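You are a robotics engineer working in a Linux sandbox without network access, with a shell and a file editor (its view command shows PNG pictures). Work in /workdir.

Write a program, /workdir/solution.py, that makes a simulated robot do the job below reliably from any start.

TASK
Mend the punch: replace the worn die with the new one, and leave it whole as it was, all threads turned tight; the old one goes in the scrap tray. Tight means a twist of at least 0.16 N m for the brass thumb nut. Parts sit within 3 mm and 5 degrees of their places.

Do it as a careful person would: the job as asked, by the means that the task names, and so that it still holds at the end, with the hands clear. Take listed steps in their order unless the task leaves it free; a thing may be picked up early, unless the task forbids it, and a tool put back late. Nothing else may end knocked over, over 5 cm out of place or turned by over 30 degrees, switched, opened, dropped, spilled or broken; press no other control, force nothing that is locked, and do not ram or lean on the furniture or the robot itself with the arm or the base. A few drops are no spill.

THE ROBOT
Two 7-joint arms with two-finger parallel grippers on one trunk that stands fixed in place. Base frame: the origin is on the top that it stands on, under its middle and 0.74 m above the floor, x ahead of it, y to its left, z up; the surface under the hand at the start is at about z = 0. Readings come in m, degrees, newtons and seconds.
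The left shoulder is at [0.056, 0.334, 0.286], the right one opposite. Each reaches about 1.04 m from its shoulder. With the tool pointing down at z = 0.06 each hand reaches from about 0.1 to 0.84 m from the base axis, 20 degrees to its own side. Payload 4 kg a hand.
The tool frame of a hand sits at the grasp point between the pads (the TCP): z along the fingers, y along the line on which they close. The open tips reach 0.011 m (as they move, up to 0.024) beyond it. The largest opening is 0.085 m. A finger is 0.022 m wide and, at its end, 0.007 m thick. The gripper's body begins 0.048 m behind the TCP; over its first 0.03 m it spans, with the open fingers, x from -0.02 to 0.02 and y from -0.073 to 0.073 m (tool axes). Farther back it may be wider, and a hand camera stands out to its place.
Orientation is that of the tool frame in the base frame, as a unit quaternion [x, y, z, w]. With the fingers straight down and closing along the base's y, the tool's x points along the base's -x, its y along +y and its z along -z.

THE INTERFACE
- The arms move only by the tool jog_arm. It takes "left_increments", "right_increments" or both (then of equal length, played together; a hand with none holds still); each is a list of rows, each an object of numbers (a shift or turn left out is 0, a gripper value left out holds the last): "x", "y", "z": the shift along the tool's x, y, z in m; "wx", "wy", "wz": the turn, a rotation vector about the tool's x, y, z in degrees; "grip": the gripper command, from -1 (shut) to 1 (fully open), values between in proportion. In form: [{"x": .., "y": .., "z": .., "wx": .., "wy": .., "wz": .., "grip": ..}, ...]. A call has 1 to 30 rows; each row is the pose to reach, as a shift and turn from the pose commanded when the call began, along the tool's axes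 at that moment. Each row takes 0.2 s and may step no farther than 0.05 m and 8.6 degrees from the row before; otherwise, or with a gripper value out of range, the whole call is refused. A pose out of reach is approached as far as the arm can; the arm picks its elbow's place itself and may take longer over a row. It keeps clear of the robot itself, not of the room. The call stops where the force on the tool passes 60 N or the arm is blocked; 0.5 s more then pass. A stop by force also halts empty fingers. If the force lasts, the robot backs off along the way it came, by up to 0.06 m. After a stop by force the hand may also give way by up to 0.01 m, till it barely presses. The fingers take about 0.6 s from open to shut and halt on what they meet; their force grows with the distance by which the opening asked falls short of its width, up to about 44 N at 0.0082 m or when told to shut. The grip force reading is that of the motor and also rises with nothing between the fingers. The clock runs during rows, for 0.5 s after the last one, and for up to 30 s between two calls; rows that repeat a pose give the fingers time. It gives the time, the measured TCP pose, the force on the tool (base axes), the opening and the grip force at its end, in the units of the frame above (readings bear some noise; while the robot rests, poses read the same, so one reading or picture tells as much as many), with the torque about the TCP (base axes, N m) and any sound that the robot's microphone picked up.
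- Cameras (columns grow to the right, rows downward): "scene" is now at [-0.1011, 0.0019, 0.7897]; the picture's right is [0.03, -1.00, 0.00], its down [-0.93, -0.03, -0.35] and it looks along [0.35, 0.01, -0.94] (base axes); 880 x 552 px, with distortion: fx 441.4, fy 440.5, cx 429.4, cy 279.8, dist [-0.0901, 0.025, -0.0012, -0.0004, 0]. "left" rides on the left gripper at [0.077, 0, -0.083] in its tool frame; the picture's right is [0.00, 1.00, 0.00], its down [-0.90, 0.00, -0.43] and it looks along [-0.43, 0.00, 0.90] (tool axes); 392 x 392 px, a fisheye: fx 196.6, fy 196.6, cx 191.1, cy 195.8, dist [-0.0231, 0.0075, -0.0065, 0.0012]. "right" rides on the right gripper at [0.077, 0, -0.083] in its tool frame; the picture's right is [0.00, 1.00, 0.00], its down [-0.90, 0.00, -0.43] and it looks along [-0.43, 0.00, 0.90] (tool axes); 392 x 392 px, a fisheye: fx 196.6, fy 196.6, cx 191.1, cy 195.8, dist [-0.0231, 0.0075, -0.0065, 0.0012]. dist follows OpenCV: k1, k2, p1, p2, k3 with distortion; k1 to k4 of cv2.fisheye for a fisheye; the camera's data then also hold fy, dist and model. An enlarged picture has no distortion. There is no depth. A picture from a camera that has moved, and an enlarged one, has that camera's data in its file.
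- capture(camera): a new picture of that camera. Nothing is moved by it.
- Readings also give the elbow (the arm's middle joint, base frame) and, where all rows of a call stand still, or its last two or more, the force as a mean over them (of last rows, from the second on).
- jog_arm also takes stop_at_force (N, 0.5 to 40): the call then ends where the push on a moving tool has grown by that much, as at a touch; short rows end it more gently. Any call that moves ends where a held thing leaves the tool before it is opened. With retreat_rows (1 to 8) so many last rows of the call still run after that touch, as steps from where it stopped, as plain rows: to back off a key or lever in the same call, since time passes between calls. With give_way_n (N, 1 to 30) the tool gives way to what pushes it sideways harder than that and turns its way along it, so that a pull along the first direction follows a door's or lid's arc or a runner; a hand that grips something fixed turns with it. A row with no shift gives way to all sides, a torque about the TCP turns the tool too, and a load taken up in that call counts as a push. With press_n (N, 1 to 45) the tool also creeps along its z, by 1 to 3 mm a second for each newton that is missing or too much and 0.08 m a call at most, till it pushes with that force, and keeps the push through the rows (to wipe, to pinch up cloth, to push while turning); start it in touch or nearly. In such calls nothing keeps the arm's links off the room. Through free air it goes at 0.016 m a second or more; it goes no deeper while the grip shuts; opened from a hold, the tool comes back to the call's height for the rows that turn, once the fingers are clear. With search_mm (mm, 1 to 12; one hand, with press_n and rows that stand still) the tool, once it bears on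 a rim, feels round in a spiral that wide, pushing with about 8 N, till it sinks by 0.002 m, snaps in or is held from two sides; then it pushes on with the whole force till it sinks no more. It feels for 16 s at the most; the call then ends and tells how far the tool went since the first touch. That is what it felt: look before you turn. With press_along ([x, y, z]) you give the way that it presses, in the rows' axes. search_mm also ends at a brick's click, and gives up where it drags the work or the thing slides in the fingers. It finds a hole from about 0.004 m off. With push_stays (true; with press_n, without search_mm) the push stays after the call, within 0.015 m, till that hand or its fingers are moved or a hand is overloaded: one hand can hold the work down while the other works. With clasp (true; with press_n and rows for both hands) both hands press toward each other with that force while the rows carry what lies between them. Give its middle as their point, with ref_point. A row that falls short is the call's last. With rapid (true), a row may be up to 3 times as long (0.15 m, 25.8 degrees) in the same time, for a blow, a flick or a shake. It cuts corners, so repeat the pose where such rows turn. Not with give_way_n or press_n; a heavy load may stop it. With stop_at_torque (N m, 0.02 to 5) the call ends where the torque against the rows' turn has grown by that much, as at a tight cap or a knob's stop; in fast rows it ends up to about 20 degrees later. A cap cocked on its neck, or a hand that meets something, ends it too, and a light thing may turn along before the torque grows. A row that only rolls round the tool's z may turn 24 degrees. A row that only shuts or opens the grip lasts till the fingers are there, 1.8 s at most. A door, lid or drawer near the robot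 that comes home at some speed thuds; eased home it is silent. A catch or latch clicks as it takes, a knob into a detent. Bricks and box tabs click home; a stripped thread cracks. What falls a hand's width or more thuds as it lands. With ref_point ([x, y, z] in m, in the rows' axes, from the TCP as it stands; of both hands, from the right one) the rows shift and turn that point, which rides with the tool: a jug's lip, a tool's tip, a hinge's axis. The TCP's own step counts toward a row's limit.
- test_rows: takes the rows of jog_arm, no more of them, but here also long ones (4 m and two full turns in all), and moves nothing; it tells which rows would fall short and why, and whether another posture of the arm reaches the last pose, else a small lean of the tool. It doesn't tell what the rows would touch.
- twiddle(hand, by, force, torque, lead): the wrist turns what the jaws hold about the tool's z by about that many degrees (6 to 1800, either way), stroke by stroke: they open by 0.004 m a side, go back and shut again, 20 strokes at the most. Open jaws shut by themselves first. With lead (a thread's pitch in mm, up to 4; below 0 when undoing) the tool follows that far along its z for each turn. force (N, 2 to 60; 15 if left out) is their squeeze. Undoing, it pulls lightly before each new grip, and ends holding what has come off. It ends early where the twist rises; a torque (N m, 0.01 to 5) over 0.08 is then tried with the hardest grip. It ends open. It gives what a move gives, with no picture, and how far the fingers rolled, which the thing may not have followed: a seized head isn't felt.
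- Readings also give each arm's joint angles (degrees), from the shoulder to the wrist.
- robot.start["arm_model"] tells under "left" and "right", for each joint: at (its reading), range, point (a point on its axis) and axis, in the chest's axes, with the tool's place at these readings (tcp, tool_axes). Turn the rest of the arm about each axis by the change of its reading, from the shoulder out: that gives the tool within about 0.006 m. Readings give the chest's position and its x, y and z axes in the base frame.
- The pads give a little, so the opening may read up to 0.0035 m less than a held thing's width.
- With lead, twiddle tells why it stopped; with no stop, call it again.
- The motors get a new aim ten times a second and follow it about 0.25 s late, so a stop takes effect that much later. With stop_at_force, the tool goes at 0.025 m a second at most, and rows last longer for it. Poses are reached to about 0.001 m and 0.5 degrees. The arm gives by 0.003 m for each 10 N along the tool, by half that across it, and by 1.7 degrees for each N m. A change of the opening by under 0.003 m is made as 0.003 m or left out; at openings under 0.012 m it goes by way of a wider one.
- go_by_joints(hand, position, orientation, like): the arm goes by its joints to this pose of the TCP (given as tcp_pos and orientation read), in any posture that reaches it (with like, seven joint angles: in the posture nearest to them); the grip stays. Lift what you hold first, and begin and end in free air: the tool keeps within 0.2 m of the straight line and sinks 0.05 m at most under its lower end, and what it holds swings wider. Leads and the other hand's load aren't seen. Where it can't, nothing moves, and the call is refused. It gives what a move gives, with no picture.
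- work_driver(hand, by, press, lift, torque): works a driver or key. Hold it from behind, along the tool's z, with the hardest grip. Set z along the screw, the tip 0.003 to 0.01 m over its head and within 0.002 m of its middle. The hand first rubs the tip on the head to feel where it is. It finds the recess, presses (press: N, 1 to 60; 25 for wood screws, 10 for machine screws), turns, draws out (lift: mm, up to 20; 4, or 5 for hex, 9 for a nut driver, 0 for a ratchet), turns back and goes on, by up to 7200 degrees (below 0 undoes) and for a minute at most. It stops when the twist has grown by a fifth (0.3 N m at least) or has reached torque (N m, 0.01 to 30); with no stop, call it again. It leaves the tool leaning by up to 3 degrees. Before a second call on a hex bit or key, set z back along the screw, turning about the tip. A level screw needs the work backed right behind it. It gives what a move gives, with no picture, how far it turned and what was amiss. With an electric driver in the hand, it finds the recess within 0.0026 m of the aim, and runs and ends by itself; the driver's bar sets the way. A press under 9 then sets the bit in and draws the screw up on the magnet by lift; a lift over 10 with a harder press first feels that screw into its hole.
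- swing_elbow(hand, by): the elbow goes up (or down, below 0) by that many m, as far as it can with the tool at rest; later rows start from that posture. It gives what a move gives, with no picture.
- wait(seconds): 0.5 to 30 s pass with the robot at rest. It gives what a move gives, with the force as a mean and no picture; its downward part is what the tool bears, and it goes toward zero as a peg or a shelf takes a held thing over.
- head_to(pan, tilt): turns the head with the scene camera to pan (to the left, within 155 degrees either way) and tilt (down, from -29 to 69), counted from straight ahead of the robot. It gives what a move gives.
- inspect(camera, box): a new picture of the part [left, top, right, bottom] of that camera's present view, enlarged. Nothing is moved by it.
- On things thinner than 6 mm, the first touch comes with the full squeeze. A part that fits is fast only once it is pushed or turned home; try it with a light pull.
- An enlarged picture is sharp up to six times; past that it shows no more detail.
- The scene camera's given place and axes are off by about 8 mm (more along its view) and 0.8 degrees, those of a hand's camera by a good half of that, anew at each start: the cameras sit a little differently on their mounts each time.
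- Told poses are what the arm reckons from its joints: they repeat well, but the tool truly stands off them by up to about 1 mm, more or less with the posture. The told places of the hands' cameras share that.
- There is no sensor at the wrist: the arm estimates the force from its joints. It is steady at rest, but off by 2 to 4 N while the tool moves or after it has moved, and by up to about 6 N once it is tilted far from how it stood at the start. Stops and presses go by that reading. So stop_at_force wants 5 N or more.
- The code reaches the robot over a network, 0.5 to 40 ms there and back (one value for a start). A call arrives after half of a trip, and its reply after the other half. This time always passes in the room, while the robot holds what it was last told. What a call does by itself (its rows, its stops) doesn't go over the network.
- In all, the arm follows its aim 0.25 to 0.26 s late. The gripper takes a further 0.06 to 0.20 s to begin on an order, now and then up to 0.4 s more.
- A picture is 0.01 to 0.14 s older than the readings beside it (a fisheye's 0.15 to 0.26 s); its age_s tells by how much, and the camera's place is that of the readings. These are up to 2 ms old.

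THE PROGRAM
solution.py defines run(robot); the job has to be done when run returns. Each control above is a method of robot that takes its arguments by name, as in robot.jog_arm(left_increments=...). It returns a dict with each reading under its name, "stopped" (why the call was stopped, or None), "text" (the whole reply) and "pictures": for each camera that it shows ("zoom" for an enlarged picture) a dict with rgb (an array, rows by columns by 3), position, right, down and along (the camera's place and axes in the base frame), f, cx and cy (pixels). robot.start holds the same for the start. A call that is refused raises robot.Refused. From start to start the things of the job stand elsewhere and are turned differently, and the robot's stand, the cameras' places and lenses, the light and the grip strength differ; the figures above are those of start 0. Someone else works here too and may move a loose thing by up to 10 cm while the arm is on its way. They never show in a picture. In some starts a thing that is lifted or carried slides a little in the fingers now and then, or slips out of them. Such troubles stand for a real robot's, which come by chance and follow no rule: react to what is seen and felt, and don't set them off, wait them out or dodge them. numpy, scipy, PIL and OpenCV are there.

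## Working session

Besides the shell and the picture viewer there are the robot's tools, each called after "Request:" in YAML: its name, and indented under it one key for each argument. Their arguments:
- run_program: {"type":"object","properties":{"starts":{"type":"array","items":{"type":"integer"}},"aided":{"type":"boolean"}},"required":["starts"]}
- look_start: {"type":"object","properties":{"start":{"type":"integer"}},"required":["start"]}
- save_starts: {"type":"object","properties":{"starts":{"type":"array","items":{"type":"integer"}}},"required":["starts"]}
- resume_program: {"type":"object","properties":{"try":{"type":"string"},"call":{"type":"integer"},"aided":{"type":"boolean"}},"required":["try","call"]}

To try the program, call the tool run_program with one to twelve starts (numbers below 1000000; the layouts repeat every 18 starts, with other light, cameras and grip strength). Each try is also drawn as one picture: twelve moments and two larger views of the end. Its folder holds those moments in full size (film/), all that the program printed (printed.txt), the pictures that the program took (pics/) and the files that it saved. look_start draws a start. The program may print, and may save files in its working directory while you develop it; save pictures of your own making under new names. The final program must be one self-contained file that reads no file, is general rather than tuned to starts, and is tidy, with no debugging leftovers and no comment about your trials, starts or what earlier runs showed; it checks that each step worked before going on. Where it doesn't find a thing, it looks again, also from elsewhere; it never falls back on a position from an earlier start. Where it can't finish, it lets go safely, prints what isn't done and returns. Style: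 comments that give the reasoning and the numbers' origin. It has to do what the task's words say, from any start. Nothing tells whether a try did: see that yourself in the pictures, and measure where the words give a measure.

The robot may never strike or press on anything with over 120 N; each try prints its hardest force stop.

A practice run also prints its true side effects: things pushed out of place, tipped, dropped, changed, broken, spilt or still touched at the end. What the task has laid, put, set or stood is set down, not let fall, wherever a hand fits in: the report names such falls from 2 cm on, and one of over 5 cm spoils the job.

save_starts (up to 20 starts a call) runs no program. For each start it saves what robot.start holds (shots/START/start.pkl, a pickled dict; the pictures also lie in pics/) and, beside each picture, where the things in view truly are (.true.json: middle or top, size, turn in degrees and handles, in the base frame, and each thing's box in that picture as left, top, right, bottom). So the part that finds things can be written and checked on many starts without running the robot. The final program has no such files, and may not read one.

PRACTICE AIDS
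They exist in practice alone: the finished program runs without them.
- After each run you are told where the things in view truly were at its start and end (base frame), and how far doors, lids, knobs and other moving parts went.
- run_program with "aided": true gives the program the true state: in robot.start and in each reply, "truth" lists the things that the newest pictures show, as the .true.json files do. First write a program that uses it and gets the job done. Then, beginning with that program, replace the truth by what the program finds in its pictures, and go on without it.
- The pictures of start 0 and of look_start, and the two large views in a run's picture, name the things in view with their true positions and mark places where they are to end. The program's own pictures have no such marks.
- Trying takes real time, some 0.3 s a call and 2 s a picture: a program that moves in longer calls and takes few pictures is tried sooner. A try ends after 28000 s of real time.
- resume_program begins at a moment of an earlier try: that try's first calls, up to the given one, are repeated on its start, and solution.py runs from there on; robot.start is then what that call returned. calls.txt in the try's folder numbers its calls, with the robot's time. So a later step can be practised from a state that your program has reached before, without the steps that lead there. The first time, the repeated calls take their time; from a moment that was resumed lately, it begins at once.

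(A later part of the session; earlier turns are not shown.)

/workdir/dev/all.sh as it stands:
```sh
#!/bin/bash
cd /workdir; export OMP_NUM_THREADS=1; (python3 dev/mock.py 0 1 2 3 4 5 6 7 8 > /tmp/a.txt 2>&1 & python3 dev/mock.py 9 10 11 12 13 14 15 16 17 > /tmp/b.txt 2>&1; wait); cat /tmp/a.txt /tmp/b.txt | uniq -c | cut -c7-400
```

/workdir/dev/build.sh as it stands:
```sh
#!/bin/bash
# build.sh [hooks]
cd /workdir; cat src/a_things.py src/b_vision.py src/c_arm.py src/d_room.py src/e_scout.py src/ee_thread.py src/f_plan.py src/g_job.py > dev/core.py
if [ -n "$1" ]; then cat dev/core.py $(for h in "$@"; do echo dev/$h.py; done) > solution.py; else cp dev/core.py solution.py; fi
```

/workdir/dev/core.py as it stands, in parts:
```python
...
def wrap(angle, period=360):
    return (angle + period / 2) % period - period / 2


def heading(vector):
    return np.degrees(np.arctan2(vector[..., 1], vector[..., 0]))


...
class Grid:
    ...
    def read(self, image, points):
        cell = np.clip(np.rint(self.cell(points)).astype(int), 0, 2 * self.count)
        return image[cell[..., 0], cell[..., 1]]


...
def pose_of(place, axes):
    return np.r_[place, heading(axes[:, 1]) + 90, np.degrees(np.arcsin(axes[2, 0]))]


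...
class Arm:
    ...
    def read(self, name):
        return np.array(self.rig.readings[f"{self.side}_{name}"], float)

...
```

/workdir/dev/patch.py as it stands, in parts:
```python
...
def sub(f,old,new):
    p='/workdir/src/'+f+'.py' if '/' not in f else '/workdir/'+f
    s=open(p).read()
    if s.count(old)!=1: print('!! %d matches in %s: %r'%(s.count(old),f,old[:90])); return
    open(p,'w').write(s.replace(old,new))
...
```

```bash
cd /workdir && cat src/g_job.py; cat dev/mock.py dev/patch.py
```

```text
# ------------------------------------------------------------------------- the job

TOUCH = 8           # N; the force reading is off by up to 4 N on the move


class Job:
    def __init__(self, robot):
        self.rig = Rig(robot)
        self.room = Room(self.rig)
        self.pilot = Pilot(self.rig, self.room)
        self.scout = Scout(self.pilot)
        self.planner = None
        self.steps = None   # what is still to do, as pairs of a part and where it goes

    def work(self):
        for attempt in range(3):
            try:
                main, stack, new_die = self.scout.survey()
                break
            except Trouble as trouble:
                print(f"{trouble}; looking again")
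        else:
            raise Stuck("the things of the job were not found")
        room = self.room
        self.planner = Planner(self.pilot, main)
        self.steps = [(part, room.stand_for(part)) for part in stack[:0:-1]]
        self.steps += [(stack[0], room.tray)] + [(part, room.base) for part in [new_die] + stack[1:]]
        while self.steps:
            self.move(*self.steps[0])
            self.steps.pop(0)

    def leave(self):
        """Put down whatever is still held, and take the hands away."""
        for arm in self.rig.arms:
            try:
                if arm.hold:
                    self.put_aside(arm)
                self.pilot.park(arm)
            except Trouble:
                print(f"The {arm.side} hand could not be drawn back.")

    def put_aside(self, arm):
        part = arm.hold.part
        try:
            self.move(part, self.room.stand_for(part))
        except Stuck:
            if arm.hold:        # then right here, on whatever is under it
                self.lower(arm, raised(arm.pose, -part.foot[2]))
                arm.let_go()

    # --- carrying

    def move(self, part, goal):
        """Carry a part into the punch, onto the rest, into the tray or (no goal) onto the bench."""
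        arm, lost, cornered = self.planner.main, False, 0
        for _ in range(20):
            try:
                # Where the hand did not get at the part, it starts afresh; every other time it makes room.
                hemmed_in = cornered > 0 and cornered % 2 == 0 and not arm.hold
                if cornered and not hemmed_in:
                    self.pilot.back_off(arm)
                if lost:
                    self.find_again(arm, part)
                    lost = False
                if hemmed_in and goal is self.room.tray and goal.beside(TRAY.body, part.middle) < -0.01:
                    return      # it has fallen in, and lies where no hand fits
                if hemmed_in:
                    self.drag(part)
                if arm.twisted and not arm.hold:
                    self.pilot.park(arm)
                leg = self.planner.choose_leg(part, goal, cornered)
                arm = leg.grip.arm
                self.carry(part, leg)
                if leg.onto is goal and self.has_arrived(part, leg):
                    return
                cornered = 0
            except Trouble as trouble:
                print(f"{trouble}; trying again")
                lost, cornered = lost or isinstance(trouble, Lost), cornered + 1 if isinstance(trouble, NoWay) else 0
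        raise Stuck(f"the {part.name} could not be moved")

    def carry(self, part, leg):
        """Take the part along one leg, and see how it then stands."""
        arm = leg.grip.arm
        if not arm.hold:
            self.take(part, leg)
        unsure = arm.hold.unsure
        if leg.onto is self.room.base:
            self.fit(part, leg)
        else:
            self.set_down(part, leg)
        if unsure:
            self.scout.search(part, arm)
        else:
            self.scout.locate(arm, part)

    def has_arrived(self, part, leg):
        """Whether the part, as it was last seen, stands where it was put."""
        if leg.onto is self.room.base and apart(part.foot, leg.place) > 0.0022:
            # The camera looks from 25 degrees aside, so this also shows a part that is 5 mm too high.
            raise Lost(f"the {part.name} is not in its seat")
        return not part.tipped and (leg.onto is None or apart(part.foot, leg.place) < 0.015)

    def find_again(self, arm, part):
        arm.set_grip(part.kind.width + CLEARANCE)
        arm.line(raised(arm.pose, 0.03))
        self.rig.call("wait", seconds=2)        # till it has stopped rolling
        if part.kind is HOLDER:     # it is heavy enough to have shoved the leaflet aside
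            self.pilot.park(arm)
            self.scout.check_leaflet(self.rig.scene_view(heading(self.room.base.at(v=0.25))))
        self.scout.search(part, arm)
        for other in self.room.seats:       # it may have knocked its neighbours aside
            if other is not part and other.middle[2] < 0.02 and part.beside(part.kind.body, other.middle) < 0.03:
                self.scout.search(other, arm)

    def drag(self, part):
        """Draw a loose part that is hemmed in out under the finger tips."""
        if self.room.on_punch(part) or (part.kind is HOLDER and not part.tipped):
            return
        arm, pose, shift = self.planner.choose_drag(part)
        self.pilot.make_room_for(arm)
        arm.set_grip(0)
        self.pilot.travel(arm, raised(pose, LOOK_HEIGHT))
        if self.lower(arm, pose) > -np.inf:
            arm.line(arm.pose + shift, 0.004, free=False, press_n=TOUCH, press_along=(-tool_axes(arm.pose)[2]).tolist())
            arm.forget_aim()
        arm.line(raised(arm.pose, LOOK_HEIGHT))
        raise Lost(f"the {part.name} had to be drawn aside")

    def take(self, part, leg):
        arm, pick, planned = leg.grip.arm, leg.pick.copy(), replace(part)
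        self.scout.set_up(arm)
        arm.set_grip(part.kind.width + CLEARANCE)
        self.pilot.travel(arm, raised(pick, LOOK_HEIGHT))
        if not part.tipped:     # else it has just been measured from three sides
            self.scout.locate(arm, part)
        pick[:3] += part.middle - planned.middle
        pick[3] += part.yaw - planned.yaw
        before, now = self.room.gaps(np.array([leg.pick, pick]), jaws_round(part.kind), self.room.others(part)).min(1)
        if now < min(before, 0) - 0.003:
            raise Trouble(f"the {part.name} needs another grip")
        if not (arm.line(raised(pick, 0.028)) and arm.line(pick, 0.005, stop_at_force=TOUCH + 2)):
            arm.line(raised(arm.pose, LOOK_HEIGHT))
            raise Missed(f"the fingers met something at the {part.name}")
        hold = arm.hold = Hold(part, arm.told_pose, leg.grip)
        arm.set_grip(0)
        if not -0.005 < arm.opening - leg.grip.width < 0.003:     # any wider, and something else is between them
            arm.let_go()
            raise Missed(f"the fingers did not close on the {part.name} alone")
        hold.centre()
        if thread := self.planner.thread_at(part, planned.foot):
            thread.unscrew()
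        if 0 < planned.tipped < 15:     # cocked on a post, it only comes off straight
            straight = np.degrees(np.arcsin(leg.grip.up[0]))
            arm.line(np.r_[raised(arm.pose, 0.005)[:4], straight], 0.002, free=False, stop_at_force=25)
        lifted = arm.line(self.room.clear_of(arm.pose, hold), 0.008)
        arm.check_hold()
        if not lifted:
            raise Trouble(f"the {part.name} does not come away")

    def lower(self, arm, goal):
        """Let the held part down till it bears; returns how far over the goal the hand stopped."""
        # The arm gives by up to 1.5 mm for each N at full stretch, so aim well below the goal.
        untouched = arm.line(raised(goal, -0.024), 0.004, free=False, stop_at_force=TOUCH)
        arm.check_hold()
        return -np.inf if untouched else arm.told_pose[2] - goal[2]

    def set_down(self, part, leg):
        """Stand the held part on the bench, on the rest or in the tray."""
        arm, tray = leg.grip.arm, self.room.tray
        if leg.onto is tray:        # it is loose, so see that it is still there
            self.pilot.go_and_see(arm, tray.foot, 0.13, 0.08, arm.roll(leg.put))
            before = replace(tray)
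            if not self.scout.spot(arm.look(), tray, 0.15):
                self.scout.search(tray, arm)
            if apart(tray.foot, before.foot) > 0.008 or abs(wrap(tray.yaw - before.yaw, 180)) > 10:
                raise Trouble("the tray is not where it was")
        over = self.room.clear_of(leg.put, arm.hold)
        self.pilot.travel(arm, over)
        # A part that has slid, or is tipped, touches a little early; any other thing is higher.
        early = 0.025 if arm.hold.unsure else 0.014
        proud = self.lower(arm, leg.put)
        if proud > early:       # it may only have been the force reading
            proud = self.lower(arm, leg.put)
        if abs(proud) > early:
            self.room.block_off(leg.place[:3])
            arm.line(over)
            raise Trouble(f"the {part.name} finds no footing")
        arm.let_go()
        part.foot = np.r_[part.foot[:2], leg.place[2]]
        self.room.used.append(part.foot)

    def fit(self, part, leg):
        """Put the held part into the punch, and feel that it is home."""
        arm, seat = leg.grip.arm, self.room.seats[part]
        rise = THREAD / 360 * PITCH if part.kind is NUT else 0.0     # a nut stops at the thread's start
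        self.pilot.travel(arm, self.room.clear_of(leg.put, arm.hold))
        for attempt in range(3):
            self.scout.measure_hold(arm)
            goal = leg.put.copy()
            if not part.kind.round:
                goal[3] = seat.yaw - arm.hold.yaw
            goal[:3] += seat.foot - arm.hold.foot(goal)
            over = self.room.clear_of(goal, arm.hold)
            arm.line(raised(over, -HEADROOM / 2))
            proud = self.lower(arm, raised(goal, rise))
            if proud > 0.003 and attempt > 0:       # on a rim once more: feel for the hole
                arm.jog([{"z": 0.0}] * 2, press_n=10, search_mm=4)
                arm.forget_aim()
                arm.check_hold()
                proud = arm.told_pose[2] - goal[2] - rise
            if -0.01 < proud <= 0.003:
                break
            arm.line(np.r_[arm.pose[:2], over[2:]], 0.008)
        else:
            arm.hold.unsure = True
            raise Trouble(f"the {part.name} does not go home")
        if part.kind is NUT:
            self.planner.thread_at(part, seat.foot).screw_on()
        else:
            arm.let_go()
        part.take_place_of(seat)


def run(robot):
    job = Job(robot)
    try:
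        job.work()
    except Stuck as problem:
        print(f"Stopped: {problem}.")
        print("Not done:", "anything" if job.steps is None else "; ".join(
            f"{part.name} to the {goal.name if goal else 'bench'}" for part, goal in job.steps))
    job.leave()
"""kinematic stand-in for logic tests"""
import sys,pickle,time,io,contextlib
sys.path.insert(0,'/workdir/dev')
import core
from core import *
from layouts import layout
np.set_printoptions(precision=3,suppress=True,linewidth=200)
COL=dict(brass=(230,190,100),red=(190,50,45),steel=(235,235,240),amber=(170,120,50),dark=(50,50,55),blue=(70,90,115),wood=(200,160,120))
class Mock:
    class Refused(Exception): pass
    def __init__(s,n):
        s.start=st=pickle.load(open(f'/workdir/shots/{n}/start.pkl','rb')); l=layout(n); s.t=0; s.pics=0; s.calls=0
        s.f={h:(np.array(st[h+'_tcp_pos']),Rotation.from_quat(st[h+'_orientation']).as_matrix()) for h in('left','right')}; s.f0=dict(s.f)
        s.w={'left':.085,'right':.085}; s.held={}; s.force=0; s.lag=0
        s.base=Thing('base',BASE,np.r_[l['c'],0],l['yaw'])
        s.parts=[Thing(nm,k,s.base.at(u,0,k.seat),l['yaw']) for nm,k,u in STACK]+[Thing('new die',NEW_DIE,np.r_[l['die'],0])]
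        tr=Thing('tray',TRAY,np.r_[l['tray']['centre'][:2],0],l['tray']['yaw']) if l['tray'] else Thing('tray',TRAY,s.base.at(.29,.06),l['yaw'])
        if n%18==13: tr=Thing('tray',TRAY,s.base.at(.15,.045),l['yaw']-42)
        s.tray=tr; s.rest=Thing('rest',REST,np.r_[l['rest'],0],l['yaw'])
        s.turn={p:0 for p in s.parts if p.kind is NUT}
    def reply(s,**k):
        r={'stopped':None,'text':'','time_s':s.t}; s.calls+=1
        for h,(p,R) in s.f.items():
            sh=np.array([.06,.33 if h=='left' else -.33,.2858]); l=p-WRIST*R[:,2]-sh; d=np.linalg.norm(l); a=(UPPER_ARM**2-FOREARM**2+d*d)/2/d
            up=np.cross(np.cross(l,(0,0,1)),l); up/=np.linalg.norm(up)
            r.update({h+'_tcp_pos':p-s.lag*UP*(h in s.held),h+'_orientation':Rotation.from_matrix(R).as_quat(),h+'_gripper_width':s.w[h],h+'_force':[0,0,s.force],h+'_elbow':sh+l*a/d+up*np.sqrt(max(UPPER_ARM**2-a*a,1e-6))})
        r.update(k); return r
    def support(s,p):
        if min(apart(p.foot,s.base.at(u)) for u in (0,*POSTS))<0.002: return p.kind.seat+(0.0075 if p.kind is NUT and p not in s.turn else 0)
        if apart(p.foot,s.rest.foot)<0.02: return REST.height
        if s.tray.beside(TRAY.body,p.foot)<-0.02: return .005
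        return .024 if s.base.beside(BASE.body,p.foot)<0 else 0
    def jog_arm(s,**k):
        h='left' if 'left_increments' in k else 'right'; rows=k[h+'_increments']; p0,R0=s.f[h]; s.t+=.5; s.lag=0
        assert 1<=len(rows)<=30
        last=np.zeros(6)
        for r in rows:
            v=np.array([r.get(c,0) for c in('x','y','z','wx','wy','wz')],float); d=v-last; last=v; s.t+=.2
            assert np.linalg.norm(d[:3])<=.05 and np.linalg.norm(d[3:])<=(24 if not d[3:5].any() else 8.6),d
            p,R=s.f[h]=(p0+R0@v[:3],R0@Rotation.from_rotvec(v[3:],degrees=True).as_matrix()); pose=pose_of(p,R)
            if h in s.held:
                H=s.held[h]; q=H.part
                if q in s.turn:
                    s.turn[q]-=d[5]
                    if s.turn[q]<0: s.turn[q]=0; return s.reply(stopped='torque')
                    q.foot=np.r_[q.foot[:2],NUT.seat+s.turn[q]/360*PITCH]
                    if s.turn[q]>2150 and H.foot(pose)[2]>q.foot[2]+.002: del s.turn[q]
                    else: s.lag=H.foot(pose)[2]-q.foot[2] if s.turn[q]>2000 else 0
                else:
                    q.foot,q.yaw=H.foot(pose),pose[3]+H.yaw; under=s.support(q)-q.foot[2]
                    if under>0.0005:
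                        q.foot[2]+=under; s.f[h]=(p+(0,0,under),R)
                        if q.kind is NUT and q.foot[2]>.09: s.turn[q]=2160
                        return s.reply(stopped='force')
            if 'grip' in r:
                s.w[h]=(r['grip']+1)/2*.085; s.t+=.6
                if r['grip']>-1: s.held.pop(h,None)
                else:
                    for q in s.parts:
                        if np.linalg.norm(q.at(z=q.kind.tips+.008)-p-.017*R[:,2])<.008: s.held[h]=Hold(q,pose,Grip(*[None]*6)); s.w[h]=q.kind.width
        return s.reply()
    def test_rows(s,**k):
        assert len(list(k.values())[0])<=30
        return {'text':'every row is in reach'}
    def wait(s,seconds): s.t+=seconds; return s.reply()
    def head_to(s,**k): return s.reply()
    def swing_elbow(s,**k): return s.reply()
    go_by_joints=swing_elbow
    def twiddle(s,**k): s.held.pop(k['hand'],None); s.t+=11; return s.reply(stopped='the twist at the wrist rose to the torque asked for')
    def inspect(s,camera,box): return s.capture(camera,box)
    def capture(s,camera,box=None):
        c=dict(s.start['pictures'][camera]); s.pics+=1
        if camera=='scene': return s.reply(pictures={'scene':c})
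        (p,R),(p0,R0)=s.f[camera],s.f0[camera]; M=R@R0.T
        c['position']=p+M@(c['position']-p0)
        for a in('right','down','along'): c[a]=M@c[a]
        if box:
            lo,hi=np.tan((np.reshape(box,(2,2))-(c['cx'],c['cy']))/c['f']); f=392/(hi-lo).max()
            c.update(f=f,fy=f,model=None,cx=196-f*(lo+hi)[0]/2,cy=196-f*(lo+hi)[1]/2)
        v=View(c,()); im=np.full((392,392,3),170,np.uint8)
        def fill(P,col):
            if ((P-v.eye)@v.axes[:,2]).min()>0.01: cv2.fillConvexPoly(im,cv2.convexHull(np.rint(v.pixels(P)*16).astype(np.int32)),col,cv2.LINE_8,4)
        dense=lambda P:np.linspace(P,np.roll(P,1,0),6).reshape(-1,3)
        for t,so in sorted(((t,so) for t in s.parts+[s.base,s.tray,s.rest] for so in t.kind.solids),key=lambda x:x[0].foot[2]+(x[1].high if x[1].colour else x[1].low)):
            col=np.array(COL.get(so.colour,(200,200,200)),float)
            fill(np.vstack([dense(t.outline(so,z)) for z in(so.low,so.high)]),tuple(col*.7)); fill(dense(t.outline(so,so.high)),tuple(col))
            if so is t.kind.body:
                for u,d in t.kind.bores: fill(t.outline(pin(d,0,0,u=u),so.high),(40,40,40))
        c['rgb']=im
        return s.reply(pictures={'zoom' if box else camera:c})
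if __name__=='__main__':
    cl=Planner.choose_leg
    def choose(self,part,goal,c):
        leg=cl(self,part,goal,c); b=self.room.base; o=leg.place[:3]-b.foot; last=leg.onto is goal
        if goal is not b or not last: print('  %s %s%d(%.2f,%.2f)%s'%(part.name.split()[-1][:3] if 'plate' not in part.name else part.name[:3],leg.grip.arm.side[0],leg.grip.lean,o@toward(b.yaw),o@toward(b.yaw+90),'' if last else '*')+('' if abs(leg.put[4]-leg.grip.lean)<1 else '>%d'%leg.put[4]),end='')
        return leg
    Planner.choose_leg=choose
    for n in map(int,sys.argv[1:]):
        m=Mock(n); t=time.time(); print(n,end='')
        try: run(m)
        except Trouble as e: print('TROUBLE',e)
        print(' | sim %.0f calls %d pics %d cpu %.0f'%(m.t,m.calls,m.pics,time.time()-t),flush=True)
"""tiny helper: sub(file, old, new)"""
def sub(f,old,new):
    p='/workdir/src/'+f+'.py' if '/' not in f else '/workdir/'+f
    s=open(p).read()
    if s.count(old)!=1: print('!! %d matches in %s: %r'%(s.count(old),f,old[:90])); return
    open(p,'w').write(s.replace(old,new))
def between(f,a,b,new):
    p='/workdir/src/'+f+'.py' if '/' not in f else '/workdir/'+f
    s=open(p).read()
    if s.count(a)!=1: print('!! %d matches in %s: %r'%(s.count(a),f,a[:90])); return
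    i=s.index(a); j=s.find(b,i+1) if b else len(s)
    if j<0: print('!! no end',b); return
    open(p,'w').write(s[:i]+new+s[j:])
```

```bash
cd /workdir && export OMP_NUM_THREADS=1 && python3 - <<'E'
import sys; sys.path.insert(0,'dev')
from patch import *
sub('dev/mock.py',"        r.update(k); return r\n","            r[h+'_joint angles']=[0,13,0,100,0,65,wrap(pose_of(p,R)[3]-heading(p-sh))*(1 if h=='right' else -1)]\n        r.update(k); return r\n")
E
dev/build.sh && time dev/all.sh
```

```text
1 0  nut r0(0.26,0.19)  nut r0(-0.14,0.08)  hol r10(-0.27,0.08)  spr r0(0.16,0.03)  spr r0(0.35,0.21)  str r0(0.30,0.30)  die r0(0.29,0.06)>-10  die r-17(0.42,0.17)* | sim 789 calls 379 pics 50 cpu 29
1 1  nut r0(0.01,0.12)  nut r0(-0.11,0.11)  hol r0(-0.27,0.08)  spr r0(0.24,0.19)  spr r0(-0.18,-0.03)  str r0(0.33,0.25)  die r0(0.29,0.07)>-17  die r-17(0.14,0.10)* | sim 772 calls 377 pics 50 cpu 30
1 2  nut r0(0.15,0.07)  nut r0(-0.16,0.04)  hol r10(-0.27,0.08)  spr r0(0.35,0.21)  spr r0(-0.22,0.20)  str r0(-0.07,-0.11)  die r0(0.29,0.06)>-17 | sim 755 calls 364 pics 48 cpu 28
1 3  nut r0(-0.13,0.12)  nut r0(-0.18,-0.02)  hol r0(-0.27,0.08)  spr r0(-0.04,0.11)  spr r0(-0.21,0.19)  str r0(-0.31,0.21)  die r0(0.27,0.05)>-24  die r-17(0.06,0.11)* | sim 776 calls 378 pics 50 cpu 32
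1 4  nut r0(0.12,0.12)  nut r0(-0.13,0.10)  hol r10(-0.27,0.09)  spr r0(0.19,0.19)  spr r0(0.28,0.19)  str r0(0.39,0.20)  die r0(0.29,0.06)>-10 | sim 752 calls 363 pics 48 cpu 30
1 5  nut l0(0.10,0.13)  nut l0(-0.12,0.11)  hol l0(-0.27,0.09)  spr l0(-0.04,0.13)  spr l0(-0.17,-0.02)  str l0(-0.29,0.28)  die l0(0.26,0.06)>24 | sim 732 calls 360 pics 48 cpu 29
1 6  nut r0(0.14,0.11)  nut r0(-0.17,0.00)  hol r10(-0.27,0.08)  spr r0(0.06,0.11)  spr r0(0.22,0.17)  str r0(0.36,0.26)  die r0(0.29,0.06)>-17 | sim 754 calls 363 pics 48 cpu 29
1 7  nut r0(0.14,0.09)  nut r0(-0.07,0.13)  hol r-10(-0.27,0.09)  spr r0(0.36,0.18)  spr r0(-0.14,0.14)  str r0(0.48,0.12)  die r0(0.29,0.05)>-10 | sim 771 calls 368 pics 48 cpu 29
1 8  nut r0(0.16,0.13)  nut r0(-0.13,0.09)  hol r10(-0.27,0.08)  spr r0(0.29,0.20)  spr r0(0.01,0.12)  str r0(0.39,0.19)  die r0(0.29,0.06)>-10 | sim 752 calls 364 pics 48 cpu 30
1 9  nut r0(0.06,0.13)  nut r0(-0.07,0.12)  hol r10(-0.27,0.08)  spr r0(0.28,0.20)  spr r0(-0.14,0.13)  str r0(0.46,0.14)  die r0(0.29,0.06) | sim 757 calls 364 pics 48 cpu 28
1 10  nut r0(0.16,0.06)  nut r0(-0.13,0.09)  hol r17(-0.27,0.09)  spr r0(0.45,0.13)  spr r0(0.37,0.20)  str r0(0.53,0.07)  die r0(0.29,0.06)the tray is not where it was; trying again
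1   die r0(0.29,0.06) | sim 778 calls 370 pics 49 cpu 28
1 11  nut r0(0.15,0.07)  nut r0(-0.18,-0.01)  hol r10(-0.27,0.08)  spr r0(0.38,0.18)  spr r0(-0.14,0.12)  str r0(-0.03,0.11)  die r0(0.29,0.06)>-10 | sim 745 calls 363 pics 48 cpu 28
1 12  nut r0(0.06,0.13)  nut r0(-0.19,-0.02)  hol r10(-0.27,0.08)  spr r0(0.14,0.09)  spr r0(-0.04,0.15)  str r0(0.22,0.21)  die r0(0.29,0.05)>-17 | sim 757 calls 365 pics 48 cpu 30
1 13  nut r0(0.26,0.14)  nut r0(-0.13,0.11)  hol r10(-0.27,0.08)  spr r0(-0.01,0.12)  spr r0(0.33,0.20)  str r0(0.26,0.27)  die r0(0.17,0.04)the tray is not where it was; trying again
1   die r0(0.15,0.05)  die r-24(0.41,0.16)* | sim 774 calls 380 pics 51 cpu 31
1 14  nut r0(-0.13,0.12)  nut r0(-0.04,0.11)  hol r10(-0.27,0.09)  spr r0(0.37,0.20)  spr r0(0.03,0.12)  str r0(0.47,0.13)  die r0(0.29,0.06) | sim 782 calls 381 pics 48 cpu 28
1 15  nut l0(-0.18,-0.02)  nut l0(-0.29,0.21)  hol l0(-0.27,0.08)  spr l0(-0.38,0.17)  spr l0(-0.14,0.07)  str l0(-0.14,-0.10)  die l0(-0.36,0.26)*  die r-10(0.28,-0.10)  die l17(-0.28,0.30)* | sim 855 calls 427 pics 62 cpu 34
1 16  nut r0(0.09,0.13)  nut r0(-0.15,0.06)  hol r17(-0.27,0.08)  spr r0(0.20,0.18)  spr r0(-0.00,0.11)  str r0(0.29,0.23)  die r0(0.29,0.06) | sim 751 calls 363 pics 48 cpu 30
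1 17  nut l0(0.15,0.12)  nut l0(-0.15,0.05)  hol l0(-0.27,0.08)  spr l0(0.07,0.10)  spr l0(-0.20,-0.01)  str l0(-0.03,-0.13)  die l0(0.23,-0.00)>10 | sim 733 calls 362 pics 48 cpu 29
real	4m25.894s
user	8m23.593s
sys	0m2.849s
```

```bash
cd /workdir && cat src/b_vision.py
```

```text
# ------------------------------------------------------------------------- seeing

GOOD_FIT = 0.55     # least score of a fit by edges; clutter stays under it


class Grid:
    """A level square of points; rows run along the base's x, columns along its y."""

    def __init__(self, middle, half, step):
        self.count = int(np.ceil(half / step))
        self.middle, self.step = np.array(middle, float), step
        self.shape = (2 * self.count + 1,) * 2

    def point(self, row, column):
        cells = np.stack([row - self.count, column - self.count, np.zeros_like(row)], -1)
        return self.middle + self.step * cells

    def points(self):
        return self.point(*np.indices(self.shape))

    def cell(self, points):
        return (points[..., :2] - self.middle[:2]) / self.step + self.count

    def read(self, image, points):
        cell = np.clip(np.rint(self.cell(points)).astype(int), 0, 2 * self.count)
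        return image[cell[..., 0], cell[..., 1]]


class View:
    """A picture with its camera. Colours are given as shares of the bench's own grey,
    which takes out the camera's brightness and colour cast."""

    def __init__(self, picture, spheres):
        self.picture, self.spheres = picture, spheres
        self.rgb = cv2.GaussianBlur(np.asarray(picture["rgb"], np.float32), (0, 0), 0.6)
        self.grey = np.ones(3, np.float32)
        self.correct(np.zeros(6))

    def correct(self, mount):
        """Allow for the camera's true seat: a shift and a turn (rad) in its own axes."""
        told = np.column_stack([self.picture[axis] for axis in ("right", "down", "along")])
        self.eye = np.asarray(self.picture["position"]) + told @ mount[:3]
        self.axes = told @ Rotation.from_rotvec(mount[3:]).as_matrix()

    def pixels(self, points):
        lens = self.picture
        x, y, z = np.moveaxis((points - self.eye) @ self.axes, -1, 0)
        across = np.hypot(x, y) + 1e-9
        # No lens here sees 70 degrees (1.22 rad) off its axis; the lens models fold back beyond.
        angle = np.minimum(np.arctan2(across, z), 1.22)
        if lens.get("model") == "fisheye":
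            scale = angle * np.polyval([*lens["dist"][::-1], 1], angle ** 2) / across
        else:
            scale = np.tan(angle) / across
        x, y = x * scale, y * scale
        if lens.get("model") == "radial":
            k1, k2, p1, p2, k3 = lens["dist"]
            r2 = x * x + y * y
            gain = np.polyval([k3, k2, k1, 1], r2)
            x, y = (x * gain + 2 * p1 * x * y + p2 * (r2 + 2 * x * x),
                    y * gain + p1 * (r2 + 2 * y * y) + 2 * p2 * x * y)
        return np.stack([lens["cx"] + lens["f"] * x, lens["cy"] + lens.get("fy", lens["f"]) * y], -1)

    def colours(self, points):
        """The colours at a table (rows by columns) of points."""
        where = self.pixels(points).astype(np.float32)
        return cv2.remap(self.rgb, where, None, cv2.INTER_LINEAR, borderMode=cv2.BORDER_REPLICATE) / self.grey

    def shows(self, points):
        """Which points lie in the picture and are not hidden by the robot."""
        where = self.pixels(points)
        shown = ((where > 1) & (where < np.array(self.rgb.shape[1::-1]) - 2)).all(-1)
        rays = unit(points - self.eye)
        if self.picture.get("model") == "fisheye":
            shown &= rays @ self.axes[:, 2] > np.cos(np.radians(58))    # its round field
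        for *middle, radius in self.spheres:
            line = middle - self.eye
            if line @ line > radius ** 2:
                shown &= rays @ line < np.sqrt(line @ line - radius ** 2)
        return shown

    def cast(self, points, z):
        """Where the lines of sight through the points meet the level z."""
        rays = points - self.eye
        return self.eye + rays * (z - self.eye[2]) / rays[..., 2:]

    def pixel_size(self, point):
        return 0.001 / np.linalg.norm(self.pixels(point + 0.001 * self.axes[:, 0]) - self.pixels(point))

    def balance(self, points=None):
        """Take the grey from points of bare bench; most of what lies just ahead of the robot is."""
        if points is None:
            points = Grid((0.2, 0, 0), 0.45, 0.01).points()[25:65].reshape(-1, 3)
        self.grey = np.median((self.colours(points[None])[0] * self.grey)[self.shows(points)], 0)
        return self


def has_colour(colours, name):
    """Sort colours (as shares of the bench's grey) into the few that the things have."""
    red, green, blue = np.moveaxis(colours, -1, 0)
    light = colours.mean(-1)
    if name == "red":
        return np.maximum(green, blue) < 0.55 * red
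    if name == "amber":     # yellow paint and rust
        return (blue < 0.8 * red) & (blue < green) & (green > 0.55 * red) & (green < 1.05 * red)
    if name == "wood":      # paler than paint
        return has_colour(colours, "amber") & (blue > 0.5 * red)
    if name == "brass":     # its glare can be plain white
        return has_colour(colours, "amber") | (light > 1.05)
    if name == "blue":
        return (red < 0.82 * blue) & (light < 0.85)
    if name == "dark":
        return light < 0.55
    return (light > 0.6) & (colours.min(-1) > 0.72 * colours.max(-1))      # bare steel


def draw(view, grid, thing):
    """How the thing looks to the view, cast on the grid: each cell's solid, counted from 1."""
    image = np.zeros(grid.shape, np.uint8)
    for number, solid in sorted(enumerate(thing.kind.solids, 1), key=lambda item: item[1].high):
        outlines = np.vstack([thing.outline(solid, z) for z in (solid.low, solid.high)])
        cells = grid.cell(view.cast(outlines, grid.middle[2]))[:, ::-1]
        cv2.fillConvexPoly(image, cv2.convexHull(np.rint(cells * 16).astype(np.int32)), number, shift=4)
    return image


def match_colours(view, thing, slack, yaws):
    """Slide the thing's drawing over the picture, by up to slack and at each yaw.
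    Returns the best score (1: all of it in view, in the right colours) and that place."""
    kind = thing.kind
    level, half = thing.at(z=kind.height / 2), kind.extent + kind.height / 2 + 0.01
    small, large = Grid(level, half, 0.002), Grid(level, half + slack, 0.002)
    colours, shown = view.colours(large.points()), view.shows(large.points())
    names = np.array([None] + [solid.colour for solid in kind.solids])
    agree = {name: (shown * (2.0 * has_colour(colours, name) - 1)).astype(np.float32) for name in set(names[1:])}
    best = (-np.inf, None)
    for yaw in yaws:
        drawing = draw(view, small, replace(thing, yaw=yaw))
        scores = []
        for name, agreement in agree.items():
            stencil = (names == name)[drawing].astype(np.float32)
            area = stencil.sum()
            if name and area > 50:      # slivers tell nothing
                scores.append(cv2.matchTemplate(agreement, stencil / area, cv2.TM_CCORR))
        score = np.mean(scores, 0)
        row, column = np.unravel_index(score.argmax(), score.shape)
        if score[row, column] > best[0]:
            shift = large.point(row + small.count, column + small.count) - level
            best = (score[row, column], replace(thing, foot=thing.foot + shift, yaw=yaw))
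    return best


def find_by_colour(view, thing, reach):
    """Search for a large thing within reach of its place, from patches of its main colour."""
    grid = Grid(thing.top, reach + thing.kind.extent, 0.004)
    mask = has_colour(view.colours(grid.points()), thing.kind.body.colour) & view.shows(grid.points())
    share = cv2.GaussianBlur(mask.astype(np.float32), (0, 0), 0.015 / grid.step)
    peaks = np.argwhere((share == ndimage.maximum_filter(share, 21)) & (share > 0.3))
    best = (-np.inf, None)
    for cell in sorted(peaks, key=lambda cell: -share[tuple(cell)])[:10]:
        seed = replace(thing, foot=np.r_[grid.point(*cell)[:2], thing.foot[2]])
        best = max(best, match_colours(view, seed, 0.08, thing.yaw + np.arange(-90, 90, 10)), key=lambda b: b[0])
    if best[1] is None:
        return best
    return match_colours(view, best[1], 0.01, best[1].yaw + np.arange(-7, 8))


@lru_cache
def wireframe(kind):
    """Points along all edges of a kind: for each its place, the edge's direction and the
    normals of the two faces that meet there; then which are the body's, and which lie
    on a pin's smooth side."""
    rows, of_body, smooth = [], [], []
    bores = [pin(diameter, 0, kind.body.high, u=u) for u, diameter in kind.bores]
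    for solid in (*kind.solids, *bores):
        outline = corners(solid, 48 if solid is kind.body else 24)
        sides = np.roll(outline, -1, 0) - outline
        outward = np.cross(unit(sides), UP)
        for i, (corner, side) in enumerate(zip(outline, sides)):
            for t, (z, face) in product((0,) if solid.radius else np.linspace(0.12, 0.88, 16),
                                        ((solid.low, -UP), (solid.high, UP))):
                rows.append((corner + t * side + z * UP, unit(side), face, face if solid in bores else outward[i]))
                smooth.append(False)
            if solid.radius and solid not in bores:
                for z in np.arange(solid.low + 0.002, solid.high - 0.001, 0.002):
                    rows.append((corner + z * UP, UP, outward[i - 1], outward[i]))
                    smooth.append(True)
        of_body += [solid is kind.body] * (len(rows) - len(of_body))
    return (*np.array(rows).swapaxes(0, 1), np.array(of_body), np.array(smooth))


def edges(thing, eye):
    """The points on a thing's edges that an eye sees, their directions, and weights that sum
    to 1. An edge shows where a face at it does, a smooth side only where it turns away."""
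    points, directions, first, second, of_body, smooth = wireframe(thing.kind)
    body, sight = thing.kind.body, unit((eye - thing.foot) @ thing.axes - points)
    first, second = (first * sight).sum(1), (second * sight).sum(1)
    seen = np.where(smooth, first * second < 0, np.maximum(first, second) > 0.15)
    for z in (body.low + 0.0005, body.high - 0.0005):       # the body hides what lies behind it
        way = (z - points[:, 2]) / (sight[:, 2] + 1e-9)
        crossing = points + way[:, None] * sight
        seen &= of_body | (way <= 0) | (Thing("", thing.kind, 0 * UP).beside(body, crossing) > 0)
    weights = np.linalg.norm(np.cross(directions, sight), axis=1)[seen]
    return thing.foot + points[seen] @ thing.axes.T, directions[seen] @ thing.axes.T, weights / weights.sum()


def match_edges(view, guesses, reach):
    """Slide the guesses (one part in several attitudes) over the picture, by up to reach.
    Returns the best places with their scores: 1 where the picture has edges all along
    the part's own, about 0 on clutter."""
    middle, half = guesses[0].middle, guesses[0].kind.extent + 0.02
    step = max(view.pixel_size(middle), reach / 300, half / 70, 0.0008)
    large, small = Grid(middle, reach + half, step), Grid(middle, half, step)
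    image = cv2.GaussianBlur(np.sqrt(view.colours(large.points())), (0, 0), 0.9)
    along_x, along_y = np.gradient(image, axis=(0, 1))
    # Squaring the slopes as complex numbers doubles their angle, so light-to-dark and
    # dark-to-light count alike. Slopes under 0.008 a cell are grain and shading.
    slope = ((along_x + 1j * along_y) ** 2).mean(-1)
    slope *= view.shows(large.points()) / (np.abs(slope) + 0.008 ** 2)
    field = np.dstack([slope.real, slope.imag]).astype(np.float32)
    score, choice = -1, 0
    for number, guess in enumerate(guesses):
        points, directions, weights = edges(guess, view.eye)
        flat = view.cast(points, middle[2])
        along = view.cast(points + 0.001 * directions, middle[2]) - flat
        cells = np.clip(np.rint(small.cell(flat)).astype(int), 0, 2 * small.count)
        stencil = np.zeros((*small.shape, 2), np.float32)
        np.add.at(stencil, tuple(cells.T), toward(2 * heading(along) + 180)[:, :2] * weights[:, None])
        scores = cv2.matchTemplate(field, stencil, cv2.TM_CCORR)
        score, choice = np.maximum(score, scores), np.where(scores > score, number, choice)
    peaks = np.argwhere((score == ndimage.maximum_filter(score, 7)) & (score > 0.2))
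    return [(score[row, column], guesses[choice[row, column]].posed(large.point(row + small.count, column + small.count)))
            for row, column in sorted(peaks, key=lambda cell: -score[tuple(cell)])[:8]]


# What a fit may change: shifts along the base's x, y and z, and turns about them.
ON_THE_LEVEL, ONLY_HEIGHT, UPRIGHT, ANYHOW = (1, 1, 0, 0, 0, 1), (0, 0, 1, 0, 0, 0), (1, 1, 1, 0, 0, 1), (1,) * 6


def edge_offsets(view, thing, window):
    """Look to both sides of each edge point, as far as the window, for the picture's edge.
    Returns rows of: point, direction looked in, offset found, weight (0 where none is)."""
    points, directions, weights = edges(thing, view.eye)
    normals, steps = unit(np.cross(directions, points - view.eye)), np.linspace(-1, 1, 25)
    lines = points[:, None] + window * steps[:, None] * normals[:, None]
    span = max(view.pixel_size(thing.middle), 0.0003) * normals[:, None]
    change = np.linalg.norm(np.sqrt(view.colours(lines + span)) - np.sqrt(view.colours(lines - span)), axis=-1)
    peak = (change * (1 - 0.3 * steps ** 2)).argmax(1)
    weights = weights * view.shows(points)
    clear = (change.max(1) > 0.04) & (peak > 0) & (peak < len(steps) - 1)
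    return np.c_[points, normals, window * steps[peak], clear * weights / max(weights.sum(), 0.7)]


def refine(views, thing, free):
    """Fit the thing's edges to those in the views, to a fraction of a pixel.
    Returns the share of its edges that were met, and the fitted thing."""
    pixel, lever = max(view.pixel_size(thing.middle) for view in views), thing.kind.extent
    if thing.kind.round and not thing.tipped:
        free = (*free[:5], 0)
    for window in np.maximum((0.003, 0.003, 0.002, 0.0015, 0.001, 0.001), 1.5 * pixel):
        rows = np.vstack([edge_offsets(view, thing, window) for view in views])
        points, normals, offsets, clear = rows[:, :3], rows[:, 3:6], rows[:, 6], rows[:, 7] / len(views)
        effect = np.c_[normals, np.cross(points - thing.middle, normals) / lever] * free
        weights = clear
        for _ in range(6):      # least squares that lets go of points on other things' edges
            weighted = effect.T * weights
            change = np.linalg.solve(weighted @ effect + 1e-3 * np.eye(6), weighted @ offsets)
            misfit = offsets - effect @ change
            weights = clear / (1 + (3 * misfit / window) ** 2) ** 2
        if free[3]:
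            angles = Rotation.from_matrix(Rotation.from_rotvec(change[3:] / lever).as_matrix() @ thing.axes).as_euler("ZYX", degrees=True)
        else:
            angles = (thing.yaw + np.degrees(change[5] / lever),)
        thing = thing.posed(thing.middle + change[:3], *angles)
    return clear @ (np.abs(misfit) < max(0.0006, 0.6 * pixel)), thing


def has_its_colour(view, thing):
    """Whether the body has its colour, just inside the edge of the end that faces the eye."""
    body = thing.kind.body
    facing = unit(view.eye - thing.middle) @ thing.axes[:, 2]
    z = (body.low + body.high + facing * (body.high - body.low)) / 2
    points = 0.8 * thing.outline(body, z) + 0.2 * thing.at(z=z)
    return has_colour(view.colours(points[None]), body.colour).mean() >= 0.5


def checked(view, matches, free):
    """The best matches that have the part's colour, fitted closely and scored anew."""
    matches = [match for match in best_first(matches)[:80] if has_its_colour(view, match[1])][:16]
    fits = [refine([view], guess, free) for _, guess in matches]
    return best_first(((score + met) / 2, fitted) for (score, _), (met, fitted) in zip(matches, fits))


def find_by_edges(view, part, reach):
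    """Search for a part within reach of its place, lying as it does. Returns (score, part), the best first."""
    turns = (0,) if part.kind.round and not part.tipped else range(-8, 9, 2)
    return checked(view, match_edges(view, [part.posed(part.middle, part.yaw + turn) for turn in turns], reach), ON_THE_LEVEL)


def attitudes(part):
    """Yaws, tilts and rolls in which a fallen part may lie, finely enough for a fit to start from."""
    if part.kind.round:
        steps = {0: 360, 30: 45, 60: 30, 90: 15} | ({} if part.kind.reversible else {120: 30, 150: 45, 180: 360})
        return [(yaw, 0, roll) for roll, step in steps.items() for yaw in range(0, 360, step)]
    # The holder comes to rest on an edge, by itself or with its punch or its knob for a prop.
    rolls = range(-120, 121, 30) if part.kind is HOLDER else range(-60, 91, 30)
    slants = [(tilt, 0) for tilt in (14, -14, 28, -28)] + [(0, roll) for roll in rolls]
    return [(part.yaw + turn, *slant) for turn in range(-90, 90, 4) for slant in slants]


def find_fallen(view, part, middles, reach):
    """Search for a part that may lie anyhow, within reach of any of the middles."""
    middles = middles[view.shows(middles)]
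    guesses = [part.posed(0 * UP, *angles) for angles in attitudes(part)]
    matches = [match for middle in middles
               for match in match_edges(view, [replace(guess, foot=guess.foot + middle) for guess in guesses], reach)]
    return checked(view, matches, ANYHOW)


def evened(seen):
    """A fitted part, made upright and put on the bench where it is as nearly so as can be told."""
    if seen.tipped > 90 and seen.kind.reversible:
        seen = seen.flipped()
    if seen.tipped < (15 if seen.kind.round else 3):
        seen = seen.posed(seen.middle, seen.yaw, 0, 0)
        seen.foot[2] *= seen.foot[2] > 0.003
    return seen


def find_in_hand(view, part):
    """Fit a held part, which may have slid down in the fingers. Returns (score, part).
    One picture of a small part cannot tell down from away, so that one only gets a new height."""
    free = ONLY_HEIGHT if part.kind.round else UPRIGHT
    return best_first(refine([view], part.posed(part.middle - slide * UP), free) for slide in (0, -0.004, 0.004, 0.008, 0.012))[0]


def surround(thing, margin):
    """Points round the body, with a margin: what a close look has to take in."""
    outline = thing.outline(thing.kind.body, thing.kind.waist)
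    return (outline[:, None] + margin * toward(np.arange(0, 360, 45))).reshape(-1, 3)


def plain_cells(view, grid):
    """Where the view shows something smooth and grey, as the bare bench is."""
    colours = view.colours(grid.points())
    slopes = np.gradient(cv2.GaussianBlur(np.log(colours + 0.05), (0, 0), 0.8), grid.step, axis=(0, 1))
    # Shading and grain change the bench's brightness by under 0.7 % a mm; edges by more.
    return (np.hypot(*slopes).mean(-1) < 7) & has_colour(colours, "steel")


def grown(mask, by, grid):
    return ndimage.distance_transform_edt(~mask) * grid.step <= by


def find_leaflet(view, punch):
    """The leaflet stands behind the punch and faces it: a large patch of print with bare
    bench before and beside it. Returns a score of up to 1 and the leaflet."""
    grid = Grid(punch.at(v=0.3), 0.75, 0.003)
    printed = ~grown(~grown(~plain_cells(view, grid), 0.02, grid), 0.02, grid)
    evidence = view.shows(grid.points()) * (2.0 * printed - 1)
    body = LEAFLET.body

    def border(u, v, yaw, inset):
        """Points along the foot and the sides of its face, for many places at once."""
        along = np.linspace(-0.95, 0.95, 24)
        side = np.r_[along * body.half_u, np.sign(along) * (body.half_u - inset)]
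        up = np.r_[np.full(24, inset), np.abs(along) * 0.15]
        back = np.where(up > 0, up * LEAFLET_SLANT, up) - body.half_v
        return (punch.at(u, v)[:, None] + side[:, None] * toward(yaw)[:, None]
                + back[:, None] * toward(yaw + 90)[:, None] + np.maximum(up, 0)[:, None] * UP)

    def around(middle, half, step):
        axes = [m + np.arange(-h, h + s / 2, s) for m, h, s in zip(middle, half, step)]
        return np.array(list(product(*axes))).T

    places = around((0, 0.36, punch.yaw), (0.36, 0.16, 32), (0.02, 0.01, 4))
    scores = sum(sign * grid.read(evidence, view.cast(border(*places, inset), 0)).mean(1)
                 for sign, inset in ((1, 0.01), (1, 0.04), (-1, -0.02), (-1, -0.03))) / 4
    # The patch takes in the shadow at its foot, so the card's own edges settle the place.
    places = around(places[:, scores.argmax()], (0.032, 0.024, 5), (0.004, 0.002, 0.7))
    step = np.sqrt(view.colours(border(*places, 0.003))) - np.sqrt(view.colours(border(*places, -0.003)))
    u, v, yaw = places[:, np.minimum(step.mean(-1), 0.15).mean(1).argmax()]
    return scores.max(), Thing("leaflet", LEAFLET, punch.at(u, v), yaw)
```

```bash
cd /workdir && rm -rf /tmp/src_v4 && cp -r src /tmp/src_v4 && dev/build.sh hooks stage && python3 -c "import ast;ast.parse(open('solution.py').read())" && python3 -m pyflakes dev/core.py 2>&1 | head; cat dev/ev.sh dev/s.sh; df -h /workdir | tail -1; ls
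```

```text
python3.13: No module named pyflakes
#!/bin/bash
# events of a run: ev.sh run [from to]
awk -v a=${2:-0} -v b=${3:-9999} '($1>=a && $1<=b)' /workdir/runs/$1/log.txt | awk '/PRINT/{on=1} /> move/{on=0} on' | grep "PRINT\|EXAMINED\|LEG\|> drag\|REFUSED" | sed -e 's/  */ /g' -e 's/^ \([0-9]*\) [0-9.]* /\1 /' -e 's/PRINT //; s/; trying again//; s/\[ /[/g; s/ \]/]/g' -e 's/\(0\.[0-9][0-9][0-9]\)[0-9]/\1/g' -e 's/\([1-9][0-9]*\)\.[0-9]*\([] ]\)/\1\2/g' -e 's/EXAMINED/EX/; s/miss mm //; s/onto //' | cut -c1-150
#!/bin/bash
# short log: s.sh run from to [width]
/workdir/dev/lg.sh $1 $2 $3 400 | grep -v "> " | sed -e 's/Tz[-0-9.]* //' -e 's/^ \([0-9]*\) [0-9.]* /\1 /' -e 's/{stop_at_force: \([0-9]*\)}/saf\1/' -e 's/ moved mm \[[^]]*\] dyaw [-0-9.]*//' -e 's/\([0-9]\.[0-9][0-9][0-9]\)[0-9]/\1/g' -e 's/\[ /[/g' -e 's/ J[-0-9, ]* / /' | cut -c1-${4:-170}
/dev/vda        252G  6.5G   75G   8% /
dev
pics
runs
shots
solution.py
src
start0
```

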